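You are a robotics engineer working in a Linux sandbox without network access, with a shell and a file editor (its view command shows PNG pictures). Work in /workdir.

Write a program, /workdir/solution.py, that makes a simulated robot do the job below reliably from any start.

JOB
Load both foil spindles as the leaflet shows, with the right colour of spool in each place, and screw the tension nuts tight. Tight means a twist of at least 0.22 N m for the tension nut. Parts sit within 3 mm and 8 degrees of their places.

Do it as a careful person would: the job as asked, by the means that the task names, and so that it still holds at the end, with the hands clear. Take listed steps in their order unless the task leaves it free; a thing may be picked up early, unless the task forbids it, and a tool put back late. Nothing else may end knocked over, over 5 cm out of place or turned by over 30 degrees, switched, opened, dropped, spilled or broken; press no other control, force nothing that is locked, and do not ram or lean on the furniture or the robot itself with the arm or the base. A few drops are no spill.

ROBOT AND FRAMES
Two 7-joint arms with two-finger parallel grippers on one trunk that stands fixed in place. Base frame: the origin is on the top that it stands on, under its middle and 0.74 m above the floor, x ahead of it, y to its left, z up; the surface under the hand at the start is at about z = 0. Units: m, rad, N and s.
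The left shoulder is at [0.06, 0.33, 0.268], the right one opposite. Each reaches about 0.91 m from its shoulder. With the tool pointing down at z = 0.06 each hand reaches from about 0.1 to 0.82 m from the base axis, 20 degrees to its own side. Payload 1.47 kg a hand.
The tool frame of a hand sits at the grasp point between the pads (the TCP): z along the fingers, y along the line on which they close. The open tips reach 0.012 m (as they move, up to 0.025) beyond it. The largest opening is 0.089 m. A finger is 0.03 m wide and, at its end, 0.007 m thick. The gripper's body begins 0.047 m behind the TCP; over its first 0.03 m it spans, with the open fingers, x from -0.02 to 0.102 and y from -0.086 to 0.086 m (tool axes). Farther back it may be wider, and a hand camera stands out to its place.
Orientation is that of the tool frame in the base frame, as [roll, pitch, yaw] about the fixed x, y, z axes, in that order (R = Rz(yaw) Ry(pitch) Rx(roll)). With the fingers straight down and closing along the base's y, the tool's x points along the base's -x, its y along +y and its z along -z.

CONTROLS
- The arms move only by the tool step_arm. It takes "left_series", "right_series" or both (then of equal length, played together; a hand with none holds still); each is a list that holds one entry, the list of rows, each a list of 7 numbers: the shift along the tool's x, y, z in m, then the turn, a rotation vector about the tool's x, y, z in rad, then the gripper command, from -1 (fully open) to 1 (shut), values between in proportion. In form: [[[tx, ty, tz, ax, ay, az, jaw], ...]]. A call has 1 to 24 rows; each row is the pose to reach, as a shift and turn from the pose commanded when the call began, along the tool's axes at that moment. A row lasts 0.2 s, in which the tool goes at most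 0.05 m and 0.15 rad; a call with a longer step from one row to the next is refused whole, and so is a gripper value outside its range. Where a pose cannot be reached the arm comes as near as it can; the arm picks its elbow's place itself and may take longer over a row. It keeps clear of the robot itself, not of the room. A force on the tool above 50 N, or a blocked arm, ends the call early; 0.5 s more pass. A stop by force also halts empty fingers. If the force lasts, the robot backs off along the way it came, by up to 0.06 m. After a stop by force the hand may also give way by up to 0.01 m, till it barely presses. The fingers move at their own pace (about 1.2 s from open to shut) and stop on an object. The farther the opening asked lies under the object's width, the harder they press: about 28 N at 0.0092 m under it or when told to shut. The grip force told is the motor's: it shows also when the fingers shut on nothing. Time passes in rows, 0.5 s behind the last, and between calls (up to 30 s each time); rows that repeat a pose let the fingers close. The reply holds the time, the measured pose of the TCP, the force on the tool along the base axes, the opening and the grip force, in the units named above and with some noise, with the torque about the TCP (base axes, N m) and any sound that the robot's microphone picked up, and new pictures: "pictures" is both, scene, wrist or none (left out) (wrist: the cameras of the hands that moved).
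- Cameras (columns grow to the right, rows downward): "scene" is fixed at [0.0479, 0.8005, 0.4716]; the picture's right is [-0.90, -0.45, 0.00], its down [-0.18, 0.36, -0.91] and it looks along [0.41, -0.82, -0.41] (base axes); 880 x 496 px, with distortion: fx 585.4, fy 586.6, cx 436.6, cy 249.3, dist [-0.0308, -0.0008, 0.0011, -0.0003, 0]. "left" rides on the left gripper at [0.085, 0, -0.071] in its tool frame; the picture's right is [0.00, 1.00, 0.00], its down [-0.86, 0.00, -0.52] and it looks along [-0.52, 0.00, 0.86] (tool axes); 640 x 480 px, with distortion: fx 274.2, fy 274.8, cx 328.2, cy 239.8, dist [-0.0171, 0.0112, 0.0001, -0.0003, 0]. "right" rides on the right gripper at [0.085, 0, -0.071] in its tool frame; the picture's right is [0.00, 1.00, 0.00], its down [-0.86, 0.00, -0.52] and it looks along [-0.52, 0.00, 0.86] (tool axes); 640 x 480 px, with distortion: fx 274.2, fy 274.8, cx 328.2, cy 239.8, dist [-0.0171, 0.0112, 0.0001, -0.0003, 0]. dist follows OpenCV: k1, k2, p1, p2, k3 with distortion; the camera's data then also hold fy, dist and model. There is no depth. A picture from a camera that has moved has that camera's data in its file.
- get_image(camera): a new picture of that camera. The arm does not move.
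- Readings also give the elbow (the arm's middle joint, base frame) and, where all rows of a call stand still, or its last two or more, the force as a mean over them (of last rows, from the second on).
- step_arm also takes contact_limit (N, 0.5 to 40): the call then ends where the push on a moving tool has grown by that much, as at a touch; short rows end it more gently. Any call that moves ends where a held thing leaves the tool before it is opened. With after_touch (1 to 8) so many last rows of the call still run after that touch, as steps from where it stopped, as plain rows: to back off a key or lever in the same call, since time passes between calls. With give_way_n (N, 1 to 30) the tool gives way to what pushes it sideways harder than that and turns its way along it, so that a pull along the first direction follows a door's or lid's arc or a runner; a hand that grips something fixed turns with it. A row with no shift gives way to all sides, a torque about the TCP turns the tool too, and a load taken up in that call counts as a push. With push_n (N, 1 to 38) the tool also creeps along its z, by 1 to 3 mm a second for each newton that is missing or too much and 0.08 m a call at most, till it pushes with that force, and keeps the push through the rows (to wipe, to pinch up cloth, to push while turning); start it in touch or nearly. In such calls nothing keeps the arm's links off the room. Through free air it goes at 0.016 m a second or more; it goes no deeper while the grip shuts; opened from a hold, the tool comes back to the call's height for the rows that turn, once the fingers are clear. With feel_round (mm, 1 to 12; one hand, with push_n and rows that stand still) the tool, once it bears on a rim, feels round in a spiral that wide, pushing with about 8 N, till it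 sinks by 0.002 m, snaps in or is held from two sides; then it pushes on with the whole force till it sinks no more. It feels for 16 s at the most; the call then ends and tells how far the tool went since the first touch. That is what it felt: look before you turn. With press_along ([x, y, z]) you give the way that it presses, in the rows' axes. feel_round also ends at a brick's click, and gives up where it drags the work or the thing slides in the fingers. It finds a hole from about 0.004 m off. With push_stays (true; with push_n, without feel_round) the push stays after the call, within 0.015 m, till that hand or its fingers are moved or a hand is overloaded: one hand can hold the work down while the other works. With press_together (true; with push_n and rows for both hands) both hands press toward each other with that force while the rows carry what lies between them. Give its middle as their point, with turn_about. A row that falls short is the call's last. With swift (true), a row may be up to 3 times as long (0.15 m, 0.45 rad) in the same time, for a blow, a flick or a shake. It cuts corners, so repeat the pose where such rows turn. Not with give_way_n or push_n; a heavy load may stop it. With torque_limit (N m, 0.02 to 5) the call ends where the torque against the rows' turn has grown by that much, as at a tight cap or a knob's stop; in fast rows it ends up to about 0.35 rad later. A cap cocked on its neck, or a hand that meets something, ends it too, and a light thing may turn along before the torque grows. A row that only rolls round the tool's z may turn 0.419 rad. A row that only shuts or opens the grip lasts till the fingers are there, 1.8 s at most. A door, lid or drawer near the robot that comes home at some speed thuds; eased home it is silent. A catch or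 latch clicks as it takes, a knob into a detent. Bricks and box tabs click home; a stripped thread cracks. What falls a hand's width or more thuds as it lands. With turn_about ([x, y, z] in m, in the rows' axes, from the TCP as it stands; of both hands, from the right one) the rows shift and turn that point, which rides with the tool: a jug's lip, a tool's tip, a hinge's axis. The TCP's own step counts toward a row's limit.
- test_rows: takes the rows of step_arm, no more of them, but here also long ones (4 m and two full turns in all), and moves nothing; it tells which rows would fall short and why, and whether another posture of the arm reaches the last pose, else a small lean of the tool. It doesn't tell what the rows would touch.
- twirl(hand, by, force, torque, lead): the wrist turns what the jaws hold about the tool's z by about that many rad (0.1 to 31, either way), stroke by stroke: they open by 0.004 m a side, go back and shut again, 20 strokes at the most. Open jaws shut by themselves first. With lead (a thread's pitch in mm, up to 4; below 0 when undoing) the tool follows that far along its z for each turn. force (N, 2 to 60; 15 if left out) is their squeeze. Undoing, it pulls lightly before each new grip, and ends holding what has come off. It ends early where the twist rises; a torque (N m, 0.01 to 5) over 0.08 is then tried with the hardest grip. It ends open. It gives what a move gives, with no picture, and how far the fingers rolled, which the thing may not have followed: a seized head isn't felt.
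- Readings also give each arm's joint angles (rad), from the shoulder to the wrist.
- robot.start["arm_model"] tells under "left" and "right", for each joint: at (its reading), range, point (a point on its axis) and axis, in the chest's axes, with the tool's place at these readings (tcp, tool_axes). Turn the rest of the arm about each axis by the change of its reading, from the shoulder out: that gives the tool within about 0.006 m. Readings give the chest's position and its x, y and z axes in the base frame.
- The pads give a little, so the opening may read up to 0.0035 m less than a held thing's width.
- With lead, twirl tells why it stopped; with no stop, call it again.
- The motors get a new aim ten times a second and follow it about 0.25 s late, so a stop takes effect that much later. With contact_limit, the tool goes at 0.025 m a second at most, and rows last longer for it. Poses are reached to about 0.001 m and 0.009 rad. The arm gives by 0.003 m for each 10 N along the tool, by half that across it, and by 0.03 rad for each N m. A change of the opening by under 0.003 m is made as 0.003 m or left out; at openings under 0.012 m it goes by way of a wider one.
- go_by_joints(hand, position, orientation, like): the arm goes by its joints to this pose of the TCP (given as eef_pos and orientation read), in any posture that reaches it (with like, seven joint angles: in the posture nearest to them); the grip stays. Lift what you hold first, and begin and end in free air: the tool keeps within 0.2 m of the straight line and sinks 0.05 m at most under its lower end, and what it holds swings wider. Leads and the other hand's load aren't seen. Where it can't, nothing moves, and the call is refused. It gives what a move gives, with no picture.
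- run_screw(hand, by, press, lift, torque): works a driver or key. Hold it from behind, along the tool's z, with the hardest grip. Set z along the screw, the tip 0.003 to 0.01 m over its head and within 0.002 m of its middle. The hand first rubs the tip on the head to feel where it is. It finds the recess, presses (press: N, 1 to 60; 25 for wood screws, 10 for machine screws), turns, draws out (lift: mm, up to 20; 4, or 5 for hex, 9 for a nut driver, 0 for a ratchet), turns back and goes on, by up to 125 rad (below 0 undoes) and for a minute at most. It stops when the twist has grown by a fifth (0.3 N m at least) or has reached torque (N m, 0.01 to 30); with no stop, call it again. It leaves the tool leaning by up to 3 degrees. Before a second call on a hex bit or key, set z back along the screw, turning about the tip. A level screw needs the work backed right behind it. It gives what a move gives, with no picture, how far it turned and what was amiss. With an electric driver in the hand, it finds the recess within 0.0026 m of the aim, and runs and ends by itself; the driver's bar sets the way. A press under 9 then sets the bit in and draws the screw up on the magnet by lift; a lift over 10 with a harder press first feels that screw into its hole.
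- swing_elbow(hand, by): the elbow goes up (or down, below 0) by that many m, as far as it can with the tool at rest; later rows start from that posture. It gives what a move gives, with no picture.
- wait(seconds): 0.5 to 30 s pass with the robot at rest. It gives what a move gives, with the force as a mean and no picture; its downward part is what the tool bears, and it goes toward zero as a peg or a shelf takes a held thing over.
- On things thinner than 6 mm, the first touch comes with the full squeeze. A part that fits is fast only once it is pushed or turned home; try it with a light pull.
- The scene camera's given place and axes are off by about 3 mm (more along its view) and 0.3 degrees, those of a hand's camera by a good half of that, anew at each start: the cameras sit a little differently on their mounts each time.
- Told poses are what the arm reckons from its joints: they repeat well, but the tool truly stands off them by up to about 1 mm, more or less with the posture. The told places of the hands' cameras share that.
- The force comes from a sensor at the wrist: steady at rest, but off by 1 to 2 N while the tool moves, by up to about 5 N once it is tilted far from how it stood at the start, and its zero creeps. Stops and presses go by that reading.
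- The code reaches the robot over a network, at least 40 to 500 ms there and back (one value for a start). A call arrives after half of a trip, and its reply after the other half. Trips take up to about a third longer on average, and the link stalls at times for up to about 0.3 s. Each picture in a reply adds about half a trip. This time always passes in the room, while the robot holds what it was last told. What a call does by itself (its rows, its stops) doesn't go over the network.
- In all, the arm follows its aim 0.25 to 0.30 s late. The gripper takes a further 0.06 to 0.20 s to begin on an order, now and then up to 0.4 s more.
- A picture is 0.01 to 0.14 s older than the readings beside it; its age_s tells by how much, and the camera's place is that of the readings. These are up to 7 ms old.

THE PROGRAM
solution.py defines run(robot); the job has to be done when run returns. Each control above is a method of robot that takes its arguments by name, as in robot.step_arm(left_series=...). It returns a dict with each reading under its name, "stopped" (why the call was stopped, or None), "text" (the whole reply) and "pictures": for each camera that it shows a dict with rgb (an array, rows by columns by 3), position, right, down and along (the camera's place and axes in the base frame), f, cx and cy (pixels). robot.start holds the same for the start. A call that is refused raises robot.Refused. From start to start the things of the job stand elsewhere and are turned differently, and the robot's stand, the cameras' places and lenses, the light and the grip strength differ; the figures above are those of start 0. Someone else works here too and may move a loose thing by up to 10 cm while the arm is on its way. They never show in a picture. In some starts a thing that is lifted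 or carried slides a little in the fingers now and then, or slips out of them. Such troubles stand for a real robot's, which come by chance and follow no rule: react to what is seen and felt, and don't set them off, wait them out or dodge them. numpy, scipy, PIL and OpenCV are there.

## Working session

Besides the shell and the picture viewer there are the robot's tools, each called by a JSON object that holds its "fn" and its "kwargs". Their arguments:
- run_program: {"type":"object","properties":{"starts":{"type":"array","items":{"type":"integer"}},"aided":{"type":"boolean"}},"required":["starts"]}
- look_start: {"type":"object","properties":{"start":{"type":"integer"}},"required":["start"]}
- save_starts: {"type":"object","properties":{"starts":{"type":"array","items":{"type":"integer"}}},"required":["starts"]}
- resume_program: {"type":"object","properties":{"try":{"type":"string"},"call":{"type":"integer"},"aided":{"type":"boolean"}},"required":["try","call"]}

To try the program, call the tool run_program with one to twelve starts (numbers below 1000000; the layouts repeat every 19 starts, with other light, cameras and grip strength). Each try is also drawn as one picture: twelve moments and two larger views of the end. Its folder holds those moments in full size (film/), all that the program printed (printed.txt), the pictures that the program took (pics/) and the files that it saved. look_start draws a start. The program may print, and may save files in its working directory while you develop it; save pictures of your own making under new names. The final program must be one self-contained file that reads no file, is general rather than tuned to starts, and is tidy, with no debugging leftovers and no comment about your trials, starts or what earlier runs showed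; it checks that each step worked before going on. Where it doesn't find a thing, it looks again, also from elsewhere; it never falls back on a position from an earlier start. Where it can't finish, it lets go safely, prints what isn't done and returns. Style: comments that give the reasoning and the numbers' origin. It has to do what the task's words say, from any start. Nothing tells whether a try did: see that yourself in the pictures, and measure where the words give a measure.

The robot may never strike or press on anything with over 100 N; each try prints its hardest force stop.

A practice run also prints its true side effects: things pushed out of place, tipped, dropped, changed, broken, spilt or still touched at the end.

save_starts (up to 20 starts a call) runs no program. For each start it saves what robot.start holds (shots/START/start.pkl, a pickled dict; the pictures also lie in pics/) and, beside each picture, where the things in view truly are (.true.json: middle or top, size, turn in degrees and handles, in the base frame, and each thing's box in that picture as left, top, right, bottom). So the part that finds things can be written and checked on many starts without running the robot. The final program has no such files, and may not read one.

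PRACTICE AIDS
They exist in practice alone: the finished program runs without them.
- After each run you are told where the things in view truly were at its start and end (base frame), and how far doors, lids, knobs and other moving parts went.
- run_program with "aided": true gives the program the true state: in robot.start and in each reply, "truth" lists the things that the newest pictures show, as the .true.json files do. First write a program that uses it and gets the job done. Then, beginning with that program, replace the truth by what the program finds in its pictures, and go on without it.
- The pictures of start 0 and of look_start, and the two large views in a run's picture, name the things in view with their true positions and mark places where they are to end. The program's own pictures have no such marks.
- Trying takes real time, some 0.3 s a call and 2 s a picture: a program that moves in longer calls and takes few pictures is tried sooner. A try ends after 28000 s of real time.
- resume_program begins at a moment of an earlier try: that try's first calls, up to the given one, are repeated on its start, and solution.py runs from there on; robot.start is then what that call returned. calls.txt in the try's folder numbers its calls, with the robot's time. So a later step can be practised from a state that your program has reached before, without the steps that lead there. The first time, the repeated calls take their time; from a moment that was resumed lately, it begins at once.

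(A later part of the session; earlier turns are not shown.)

View /workdir/dev/a.png

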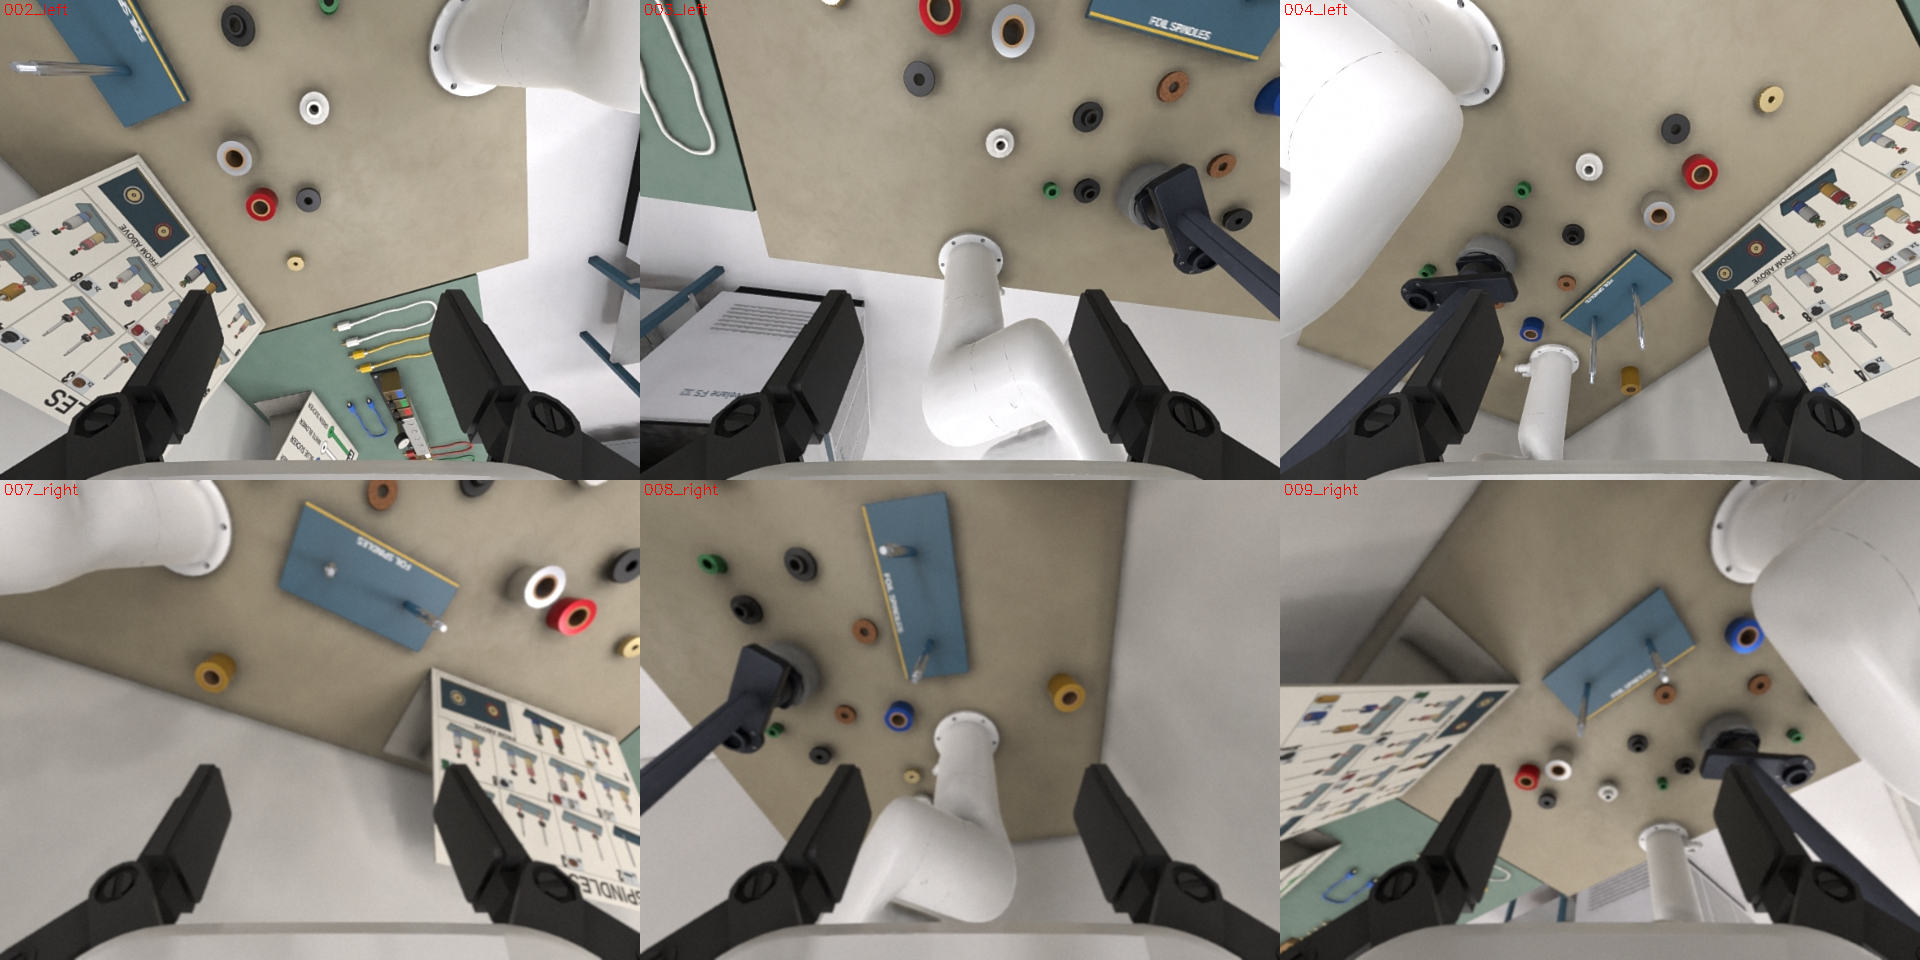

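```bash
cd /workdir && ls -la . src dev runs && wc -l src/* dev/*.py
```

```text
.:
total 56
drwxr-xr-x  8 agent agent  4096 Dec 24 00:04 .
drwxr-xr-x 22 root  root   4096 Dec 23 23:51 ..
drwxr-xr-x  2 agent agent  4096 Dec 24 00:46 dev
drwxr-xr-x  2 agent agent  4096 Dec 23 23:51 pics
drwxr-xr-x 26 agent agent  4096 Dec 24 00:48 runs
drwxr-xr-x 22 agent agent  4096 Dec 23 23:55 shots
-rw-r--r--  1 agent agent 22224 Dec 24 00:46 solution.py
drwxr-xr-x  2 agent agent  4096 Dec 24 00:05 src
drwxr-xr-x  3 agent agent  4096 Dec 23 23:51 start0

dev:
total 10924
drwxr-xr-x 2 agent agent    4096 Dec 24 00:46 .
drwxr-xr-x 8 agent agent    4096 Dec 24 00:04 ..
-rw-r--r-- 1 agent agent 2431180 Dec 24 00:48 a.png
-rw-r--r-- 1 agent agent 2582935 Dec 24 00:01 b.png
-rw-r--r-- 1 agent agent    1582 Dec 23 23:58 cam.py
-rw-r--r-- 1 agent agent     518 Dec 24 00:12 crops.py
-rw-r--r-- 1 agent agent    2656 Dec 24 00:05 exp1.py
-rw-r--r-- 1 agent agent    3642 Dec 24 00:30 exp2.py
-rw-r--r-- 1 agent agent    4596 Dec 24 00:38 exp3.py
-rw-r--r-- 1 agent agent     579 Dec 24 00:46 exp4.py
-rw-r--r-- 1 agent agent    2388 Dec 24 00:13 exp_common.py
-rw-r--r-- 1 agent agent    1575 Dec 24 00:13 exp_model.py
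-rw-r--r-- 1 agent agent 1333056 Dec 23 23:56 leaf0.png
-rw-r--r-- 1 agent agent    2639 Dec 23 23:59 lib0.py
-rw-r--r-- 1 agent agent 2377797 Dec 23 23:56 m0.png
-rw-r--r-- 1 agent agent 2383037 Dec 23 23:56 m1.png
-rw-r--r-- 1 agent agent     627 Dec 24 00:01 mont.py
-rw-r--r-- 1 agent agent     821 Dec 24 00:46 rec.py
-rw-r--r-- 1 agent agent     722 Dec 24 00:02 summ.py
-rw-r--r-- 1 agent agent     514 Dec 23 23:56 summ2.py
-rw-r--r-- 1 agent agent     977 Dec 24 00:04 t.py

runs:
total 104
drwxr-xr-x 26 agent agent 4096 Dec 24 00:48 .
drwxr-xr-x  8 agent agent 4096 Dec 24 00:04 ..
drwxr-xr-x  3 agent agent 4096 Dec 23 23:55 002_start1
drwxr-xr-x  4 agent agent 4096 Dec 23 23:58 003_start2
drwxr-xr-x  4 agent agent 4096 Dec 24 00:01 004_start2
drwxr-xr-x  4 agent agent 4096 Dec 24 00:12 005_start2
drwxr-xr-x  4 agent agent 4096 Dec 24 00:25 006_start2
drwxr-xr-x  4 agent agent 4096 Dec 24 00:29 007_start2
drwxr-xr-x  4 agent agent 4096 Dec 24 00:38 008_start2
drwxr-xr-x  4 agent agent 4096 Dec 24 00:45 009_start2
drwxr-xr-x  4 agent agent 4096 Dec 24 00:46 010_start20
drwxr-xr-x  4 agent agent 4096 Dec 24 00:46 010_start22
drwxr-xr-x  4 agent agent 4096 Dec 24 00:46 010_start29
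drwxr-xr-x  4 agent agent 4096 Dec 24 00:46 010_start33
drwxr-xr-x  4 agent agent 4096 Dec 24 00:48 011_start21
drwxr-xr-x  4 agent agent 4096 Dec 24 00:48 011_start23
drwxr-xr-x  4 agent agent 4096 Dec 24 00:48 011_start24
drwxr-xr-x  4 agent agent 4096 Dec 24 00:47 011_start25
drwxr-xr-x  4 agent agent 4096 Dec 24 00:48 011_start26
drwxr-xr-x  4 agent agent 4096 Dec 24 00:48 011_start27
drwxr-xr-x  4 agent agent 4096 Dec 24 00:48 011_start28
drwxr-xr-x  4 agent agent 4096 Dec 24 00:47 011_start31
drwxr-xr-x  4 agent agent 4096 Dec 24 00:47 011_start32
drwxr-xr-x  4 agent agent 4096 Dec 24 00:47 011_start34
drwxr-xr-x  4 agent agent 4096 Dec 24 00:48 011_start37
drwxr-xr-x  4 agent agent 4096 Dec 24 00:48 011_start38

src:
total 32
drwxr-xr-x 2 agent agent  4096 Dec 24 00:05 .
drwxr-xr-x 8 agent agent  4096 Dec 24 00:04 ..
-rw-r--r-- 1 agent agent  3272 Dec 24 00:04 10_geometry.py
-rw-r--r-- 1 agent agent 14374 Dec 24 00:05 40_arm.py
-rw-r--r-- 1 agent agent  3178 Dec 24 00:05 50_control.py
  117 src/10_geometry.py
  272 src/40_arm.py
   77 src/50_control.py
   24 dev/cam.py
    9 dev/crops.py
   32 dev/exp1.py
   40 dev/exp2.py
   59 dev/exp3.py
   10 dev/exp4.py
   35 dev/exp_common.py
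    1 dev/exp_model.py
   52 dev/lib0.py
   11 dev/mont.py
   18 dev/rec.py
   12 dev/summ.py
   10 dev/summ2.py
   16 dev/t.py
  795 total
```

```bash
cd /workdir && cat src/10_geometry.py src/40_arm.py src/50_control.py
```

```text
from dataclasses import dataclass, field

import cv2
import numpy as np
from scipy import ndimage
from scipy.spatial.transform import Rotation

MM = 0.001
UP = np.array([0.0, 0.0, 1.0])
HANDS = ("left", "right")


# --------------------------------------------------------------------------------------
# Geometry
# --------------------------------------------------------------------------------------

def norm(v):
    return np.sqrt(np.einsum("...i,...i", v, v))


def unit(v):
    v = np.asarray(v, float)
    return v / np.maximum(norm(v), 1e-12)[..., None]


def level(heading):
    """The horizontal unit vector with this compass heading."""
    return np.array([np.cos(heading), np.sin(heading), 0.0])


def turn(rotvec):
    return Rotation.from_rotvec(rotvec).as_matrix()


def turn_vector(matrix):
    return Rotation.from_matrix(matrix).as_rotvec()


def turns_about(axis, angles):
    """Rotation matrices about one unit axis for a whole array of angles (Rodrigues)."""
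    k = np.cross(np.eye(3), axis)
    angles = np.asarray(angles)[..., None, None]
    return np.eye(3) + np.sin(angles) * k + (1 - np.cos(angles)) * (k @ k)


def turn_onto(a, b):
    """The smallest rotation that takes direction a to direction b."""
    cross = np.cross(a, b)
    if norm(cross) < 1e-9:
        return np.eye(3) if a @ b > 0 else turn(np.pi * unit(np.cross(a, [0.6, 0.8, 0.0])))
    return turn(unit(cross) * np.arctan2(norm(cross), a @ b))


def wrap(angle):
    return (angle + np.pi) % (2 * np.pi) - np.pi


@dataclass
class Pose:
    """A frame: its origin p and the matrix R whose columns are its axes."""
    p: np.ndarray
    R: np.ndarray

    def out(self, local):
        return np.asarray(local) @ self.R.T + self.p

    def into(self, points):
        return (np.asarray(points) - self.p) @ self.R

    def shifted(self, by):
        return Pose(self.p + by, self.R)

    def toward(self, other, share):
        swing = turn_vector(self.R.T @ other.R)
        return Pose(self.p + share * (other.p - self.p), self.R @ turn(share * swing))


def flat_pose(x, y, yaw, z=0.0):
    return Pose(np.array([x, y, z]), turns_about(UP, yaw))


def tool_axes(heading, lean):
    """Tool axes with the camera side facing `heading` and the fingers pointing `lean`
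    away from straight down toward that same side, so that the camera is on top."""
    ahead = level(heading)
    x = np.cos(lean) * ahead + np.sin(lean) * UP
    z = np.sin(lean) * ahead - np.cos(lean) * UP
    return np.column_stack([x, np.cross(z, x), z])


@dataclass
class Box:
    pose: Pose
    half: tuple

    def distance(self, points):
        d = np.abs(self.pose.into(points)) - self.half
        return norm(np.maximum(d, 0)) + np.minimum(d.max(-1), 0)


@dataclass
class Rod:
    """A flat-ended cylinder from a to b."""
    a: np.ndarray
    b: np.ndarray
    radius: float

    def distance(self, points):
        span = np.subtract(self.b, self.a)
        rel = points - np.add(self.a, self.b) / 2
        along = rel @ unit(span)
        side = np.sqrt(np.maximum(norm(rel) ** 2 - along ** 2, 0)) - self.radius
        end = np.abs(along) - norm(span) / 2
        inside = np.minimum(np.maximum(side, end), 0)
        return np.hypot(np.maximum(side, 0), np.maximum(end, 0)) + inside


# --------------------------------------------------------------------------------------
# The arm: kinematics, shape, and finding a free way
# --------------------------------------------------------------------------------------

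MAX_OPENING = 0.089
PAD_HALF = 0.015          # half of a finger's width
JOINT_SPARE = 0.08        # near a joint's end the controller swings the elbow far out
TRAVEL_GAP = 0.012        # least clearance on a way by joints

# The robot's own camera mast (foot, bracket, pole, head), measured in pictures.
MAST = (Rod((0, 0, 0), (0, 0, 0.085), 0.052),
        Box(flat_pose(-0.02, 0, 0, 0.103), (0.096, 0.036, 0.023)),
        Rod((0, 0, 0.1), (-0.165, 0, 0.72), 0.022),
        Box(flat_pose(-0.16, 0, 0, 0.79), (0.08, 0.09, 0.09)))

# Balls that cover the links: (link, x, y, z, radius), from the shoulder with all joints
# at zero. They are generous, since the joint housings bulge sideways.
LINK_BALLS = np.array([
    (1, 0, 0, 0.10, 0.10), (1, 0, 0, 0.19, 0.065), (2, 0.05, 0, 0.29, 0.105),
    (3, -0.02, 0, 0.36, 0.095), (3, -0.025, 0, 0.43, 0.055), (4, -0.025, 0, 0.48, 0.05),
    (4, -0.025, -0.03, 0.52, 0.05), (4, -0.025, -0.065, 0.57, 0.045),
    (4, -0.025, -0.06, 0.635, 0.052), (5, -0.03, 0, 0.635, 0.052),
    (5, -0.101, 0, 0.625, 0.05), (5, -0.101, 0, 0.665, 0.045), (5, -0.101, 0, 0.70, 0.043)])


def fingertip(opening):
    """How far the tips reach past the TCP. The fingers swing on 55 mm links, which gives
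    the stated 12 mm when open and 25 mm at most."""
    out = 0.0355 - (MAX_OPENING - opening) / 2
    return np.sqrt(0.055 ** 2 - out ** 2) - 0.030


def hand_balls(opening):
    """Balls (x, y, z, radius) in the tool frame that trace the hand at this opening.
    Sizes in mm, from the data sheet and from side views of the hand."""
    half, tip = opening / 2 / MM, fingertip(opening) / MM
    balls = []
    for side in (-1, 1):
        for x in (-12, 0, 12):
            balls += [(x, side * (half + 3.5), tip - back, 4) for back in (3.5, 10)]
        for x in (-9, 9):
            balls += [(x, side * (half + 7), tip - back, 8.5) for back in (20, 32, 44)]
        balls += [(0, side * (half + 22), tip - 52, 12), (0, side * (48 + 0.6 * half), tip - 70, 14)]
        balls += [(-46, side * 9, z, 14) for z in (-90, -108)]            # plug box
        balls += [(x, side * 6, z, 9.5)                                   # camera
                  for x, z in ((83, -80), (94, -74), (88, -88), (99, -82))]
    for z, r in ((-67, 26), (-90, 31), (-115, 35), (-140, 39)):           # body
        balls += [(0, y * (56 - r), z, r) for y in (-1, 0, 1)]
    balls += [(0, y, -163, 15) for y in (-42, 42)]                        # wrist socket
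    balls += [(40 + 10 * i, 0, -118.5 + 6.3 * i, 7) for i in range(5)]    # camera's stalk
    return np.array(balls) * MM


class Chain:
    """Kinematics of one arm, for whole arrays of postures at once."""

    def __init__(self, model, chest):
        self.limits = np.array(model["range"]).T + [[JOINT_SPARE], [-JOINT_SPARE]]
        self.points = chest.out(model["point"])
        self.axes = unit(model["axis"]) @ chest.R.T
        self.tool = Pose(chest.out(model["tcp"]),
                         turn(turn_vector(chest.R @ np.transpose(model["tool_axes"]))))
        # Restate the model with all joints at zero, where every axis lies along y or z.
        R, t = self.links(-np.array(model["at"]))
        self.points = np.einsum("ijk,ik->ij", R, self.points) + t
        self.axes = np.round(np.einsum("ijk,ik->ij", R, self.axes))
        self.tool = Pose(R[6] @ self.tool.p + t[6], R[6] @ self.tool.R)
        self.shoulder = self.points[0]

    def links(self, q):
        """Rotation and shift of each of the seven links."""
        R, t, turns, shifts = np.eye(3), np.zeros(3), [], []
        for i, (point, axis) in enumerate(zip(self.points, self.axes)):
            pivot = R @ point + t
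            R = R @ turns_about(axis, q[..., i])
            t = pivot - R @ point
            turns.append(R)
            shifts.append(t)
        return np.stack(turns, -3), np.stack(shifts, -2)

    def pose(self, q):
        R, t = self.links(q)
        return Pose(R[..., 6, :, :] @ self.tool.p + t[..., 6, :], R[..., 6, :, :] @ self.tool.R)

    def balls(self, q, hand):
        """Centres and radii of the link balls followed by the given tool-frame balls."""
        R, t = self.links(q)
        link = LINK_BALLS[:, 0].astype(int)
        arm = np.einsum("nbij,bj->nbi", R[:, link], LINK_BALLS[:, 1:4] + self.shoulder)
        tool = self.tool.out(hand[:, :3]) @ R[:, 6].transpose(0, 2, 1) + t[:, 6, None]
        return np.concatenate([arm + t[:, link], tool], 1), np.r_[LINK_BALLS[:, 4], hand[:, 3]]

    def within_limits(self, q):
        return ((q > self.limits[0]) & (q < self.limits[1])).all(-1)

    def postures(self, pose):
        """All postures that reach a pose, in closed form. The last joint's angle is the
        free choice: it fixes the wrist point, whose distance from the shoulder fixes the
        elbow's angle, and the rest follows with two branches each at wrist and shoulder."""
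        def bearing(v):
            return np.arctan2(v[..., 0], v[..., 2])

        upper, fore = self.points[3] - self.shoulder, self.points[4] - self.points[3]
        q7 = np.arange(*self.limits[:, 6], 0.06)
        R6 = pose.R @ self.tool.R.T @ turns_about(self.axes[6], -q7)
        home = self.shoulder - pose.p + R6 @ (self.tool.p - self.points[4])
        home6 = np.einsum("nji,nj->ni", R6, home)
        sign, found = self.axes[0, 2], []
        with np.errstate(invalid="ignore"):
            bend = (norm(home) ** 2 - upper @ upper - fore @ fore) / (2 * norm(upper) * norm(fore))
            q4 = np.arccos(bend) + bearing(upper) - bearing(fore)
            home4 = -turns_about(self.axes[3], -q4) @ upper - fore
            roll = np.arcsin(-sign * home6[:, 1] / home4[:, 0])
            for q5 in (roll, np.pi - roll):
                home5 = np.einsum("nij,nj->ni", turns_about(self.axes[4], -q5), home4)
                q6 = bearing(home5) - bearing(home6)
                R3 = (R6 @ turns_about(self.axes[5], -q6) @ turns_about(self.axes[4], -q5)
                      @ turns_about(self.axes[3], -q4))
                for s in (1, -1):
                    q1 = sign * np.arctan2(s * R3[:, 1, 2], s * R3[:, 0, 2])
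                    q3 = sign * np.arctan2(s * R3[:, 2, 1], -s * R3[:, 2, 0])
                    found.append(np.c_[q1, s * np.arccos(R3[:, 2, 2]), q3, q4, q5, q6, q7])
            q = wrap(np.concatenate(found))
            return q[self.within_limits(q)]

    def follow(self, q, p, R):
        """Postures after a short straight move to the poses (p, R). The controller moves
        the joints as little as it can, so least-norm steps predict it. Also tells where
        that works without a joint's end or a near-singular swing."""
        start = q
        for _ in range(3):
            L, t = self.links(q)
            tcp = L[:, 6] @ self.tool.p + t[:, 6]
            axes = np.einsum("nijk,ik->nij", L, self.axes)
            pivots = np.einsum("nijk,ik->nij", L, self.points) + t
            J = np.concatenate([np.cross(axes, tcp[:, None] - pivots), axes], 2)
            miss = np.c_[p - tcp, turn_vector(R @ (L[:, 6] @ self.tool.R).transpose(0, 2, 1))]
            gram = J.transpose(0, 2, 1) @ J + 1e-5 * np.eye(6)
            q = q + (J @ np.linalg.solve(gram, miss[..., None]))[..., 0]
        return q, (norm(miss) < 2 * MM) & self.within_limits(q) & (np.abs(q - start).max(1) < 0.3)

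    def awkwardness(self, q):
        """A cost that favours a raised elbow and joints far from their ends."""
        R, t = self.links(q)
        elbow = R[:, 2] @ self.points[3] + t[:, 2]
        spare = np.minimum(q - self.limits[0], self.limits[1] - q)
        return (8 * np.maximum(0.5 - elbow[:, 2], 0) + 0.5 * q[:, 2] ** 2 + 0.1 * q[:, 4] ** 2
                + 3 * np.maximum(0.3 - spare, 0).sum(1))


class Space:
    """The room that one arm has: fixed obstacles, the other arm and its own column."""

    def __init__(self, chain, hand, solids, other_arm):
        self.chain, self.hand, self.solids, self.other_arm = chain, hand, solids, other_arm

    def clearance(self, q):
        """Smallest gap for each posture. The links get 15 mm less than they have, since
        their place is only predicted; the table counts only for what lies behind the
        fingers, whose height is always set on purpose."""
        centres, radii = self.chain.balls(q, self.hand)
        links = len(LINK_BALLS)
        gap = np.min([solid.distance(centres) for solid in self.solids], 0)
        behind = np.r_[np.ones(links, bool), self.hand[:, 2] < -0.03]
        gap[:, behind] = np.minimum(gap[:, behind], centres[:, behind, 2])
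        # The controller refuses to come near the robot itself, so keep 20 mm more there.
        far, far_radii = self.other_arm
        squared = norm(centres)[..., None] ** 2 + norm(far) ** 2 - 2 * centres @ far.T
        gap = np.minimum(gap, (np.sqrt(np.abs(squared)) - far_radii).min(-1) - 0.02)
        outer, shoulder = centres[:, 6:], self.chain.shoulder
        own = np.minimum(Rod(shoulder * [1, 1, 0], shoulder, 0.065).distance(outer),
                         norm(outer - shoulder) - 0.10)
        gap[:, 6:] = np.minimum(gap[:, 6:], own)
        tool = centres[:, links:]
        for i in (0, 1, 4, 5):
            gap[:, links:] = np.minimum(gap[:, links:], norm(tool - centres[:, i, None]) - radii[i])
        gap[:, :links] -= 0.015
        return (gap - radii).min(1)

    def sweep(self, q, paths):
        """Follow straight tool paths (one list of poses per posture, all alike in shape)
        in 20 mm steps. Gives the least clearance on each, -1 where the arm can't follow."""
        least = self.clearance(q)
        for leg in range(1, len(paths[0])):
            p0, p1 = (np.array([path[i].p for path in paths]) for i in (leg - 1, leg))
            R = np.array([path[leg].R for path in paths])
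            steps = int(norm(p1 - p0).max() / 0.02) + 1
            for share in np.arange(1, steps + 1) / steps:
                q, fine = self.chain.follow(q, p0 + share * (p1 - p0), R)
                least = np.where(fine, np.minimum(least, self.clearance(q)), -1)
        return least

    def options(self, paths, now, need, enough):
        """Ways to run one of these tool paths, as (cost, index of the path, posture at its
        start), best first. Clearance must be `need`, and is rewarded up to `enough`."""
        index, postures, costs = [], [], []
        for i, path in enumerate(paths):
            q = self.chain.postures(path[0])
            cost = self.chain.awkwardness(q) + 0.25 * np.abs(q - now).max(1)
            for _ in range(4):      # the best few postures that really differ
                if len(q) == 0 or cost.min() > 5:
                    break
                best = q[cost.argmin()]
                index.append(i)
                postures.append(best)
                costs.append(cost.min())
                other = np.abs(q - best).max(1) > 0.6
                q, cost = q[other], cost[other]
        if not index:
            return []
        least = self.sweep(np.array(postures), [paths[i] for i in index])
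        costs = np.array(costs) + 3 * np.maximum(enough - least, 0) / (enough - need)
        return [(costs[k], index[k], postures[k]) for k in np.argsort(costs) if least[k] >= need]

    def route(self, start, goal, rng):
        """Postures to pass through from start to goal: straight in joint space where that
        is free, else by two random trees that grow toward each other (RRT-connect)."""
        ends = np.array([start, goal])
        end_gaps = np.minimum(self.clearance(ends) - 2 * MM, TRAVEL_GAP)
        floor = min(self.chain.pose(ends).p[:, 2].min() - 0.01, 0.08)

        def free(a, b):
            q = np.linspace(a, b, int(np.abs(b - a).max() / 0.04) + 2)
            # An end may lie closer to something than TRAVEL_GAP; the demand rises from there.
            away = np.abs(q[:, None] - ends).max(2)
            demand = np.minimum((end_gaps + 0.05 * away).min(1), 2 * TRAVEL_GAP)
            return (self.chain.pose(q).p[:, 2].min() > floor
                    and all((self.clearance(q[k::4]) >= demand[k::4]).all()
                            for k in (0, 2, 1, 3) if k < len(q)))

        def trace(tree, k):
            return [] if k is None else trace(tree, tree[k][1]) + [tree[k][0]]

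        def nearest(tree, q):
            return int(np.argmin([norm((node - q) * [2, 2, 1.5, 1.5, 1, 1, 0.5]) for node, _ in tree]))

        if free(start, goal):
            return [goal]
        trees = [[(start, None)], [(goal, None)]]
        for attempt in range(600):
            tree, facing = trees[attempt % 2], trees[1 - attempt % 2]
            # Draw near the direct way, ever wider, with a bias that lifts the hand.
            aim = start + rng.uniform() * (goal - start) + rng.normal(0, 0.15 + attempt / 300, 7)
            aim[[1, 3]] -= rng.uniform(0, 0.5, 2)
            k = nearest(tree, aim)
            step = np.clip(aim, *self.chain.limits) - tree[k][0]
            new = tree[k][0] + step * min(1, rng.uniform(0.3, 1.5) / np.abs(step).max())
            if not free(tree[k][0], new):
                continue
            tree.append((new, k))
            k = nearest(facing, new)
            if free(new, facing[k][0]):
                way = trace(tree, len(tree) - 1) + trace(facing, k)[::-1]
                way, short = (way[::-1] if attempt % 2 else way), []
                while len(way) > 1:
                    skip = next(j for j in range(len(way) - 1, 0, -1)
                                if j == 1 or free(way[0], way[j]))
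                    way = way[skip:]
                    short.append(way[0])
                return short
        return None

    def legs(self, a, b):
        """Split a straight way in joint space until each piece keeps well inside what
        go_by_joints allows (0.2 m off the straight line, 0.05 m under the lower end)."""
        p = self.chain.pose(np.linspace(a, b, 11)).p
        bulge = norm(p - np.linspace(p[0], p[-1], 11)).max()
        if bulge < 0.12 and p[:, 2].min() > p[[0, -1], 2].min() - 0.03:
            return [b]
        return self.legs(a, (a + b) / 2) + self.legs((a + b) / 2, b)


# --------------------------------------------------------------------------------------
# Driving an arm
# --------------------------------------------------------------------------------------

class Trouble(Exception):
    """A step did not work; the caller looks again and decides what to try next."""


class Arm:
    """One arm: its latest readings, and moves given as poses in the base frame."""

    def __init__(self, robot, side):
        self.robot, self.side, self.reply = robot, side, robot.start
        chest = Pose(np.array(self.reply["chest position"]), np.transpose(self.reply["chest axes"]))
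        self.chain = Chain(self.reply["arm_model"][side], chest)
        self.aim = self.pose            # rows count from the pose last commanded
        self.opening = MAX_OPENING      # the opening last commanded

    def read(self, name):
        return np.array(self.reply[f"{self.side}_{name}"], float)

    @property
    def pose(self):
        return Pose(self.read("eef_pos"),
                    Rotation.from_euler("xyz", self.read("orientation")).as_matrix())

    @property
    def joints(self):
        return self.read("joint angles")

    @property
    def width(self):
        return float(self.read("gripper_width"))

    @property
    def force(self):
        steady = f"{self.side}_mean force" in self.reply
        return self.read("mean force" if steady else "contact_force")

    def move(self, *targets, step=0.04, swing=0.13, rest=0, **options):
        """Go straight through the target poses, `step` metres and `swing` radians a row at
        most, and stand still for `rest` rows. Tells whether it got there unstopped."""
        poses, at = [], self.aim
        for target in targets:
            count = int(max(norm(target.p - at.p) / step,
                            norm(turn_vector(at.R.T @ target.R)) / swing)) + 1
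            poses += [at.toward(target, k / count) for k in range(1, count + 1)]
            at = target
        poses += [at] * rest
        jaw = float(np.clip(1 - 2 * self.opening / MAX_OPENING, -1, 1))
        for first in range(0, len(poses), 24):
            batch = poses[first:first + 24]
            rows = [[*self.aim.into(pose.p).tolist(), *turn_vector(self.aim.R.T @ pose.R).tolist(), jaw]
                    for pose in batch]
            self.reply = self.robot.step_arm(**{f"{self.side}_series": [rows]}, **options)
            if self.reply["stopped"] or "push_n" in options or "give_way_n" in options:
                self.aim = self.pose
                return not self.reply["stopped"]
            self.aim = batch[-1]
        return True

    def shift(self, by, **options):
        return self.move(self.aim.shifted(by), **options)

    def set_opening(self, opening):
        self.opening = opening
        self.move(rest=1)

    def go(self, q):
        """Go to a posture by joints."""
        target = self.chain.pose(q)
        self.reply = self.robot.go_by_joints(
            hand=self.side, position=target.p.tolist(), like=q.tolist(),
            orientation=Rotation.from_matrix(target.R).as_euler("xyz").tolist())
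        self.aim = self.pose if self.reply["stopped"] else target
```

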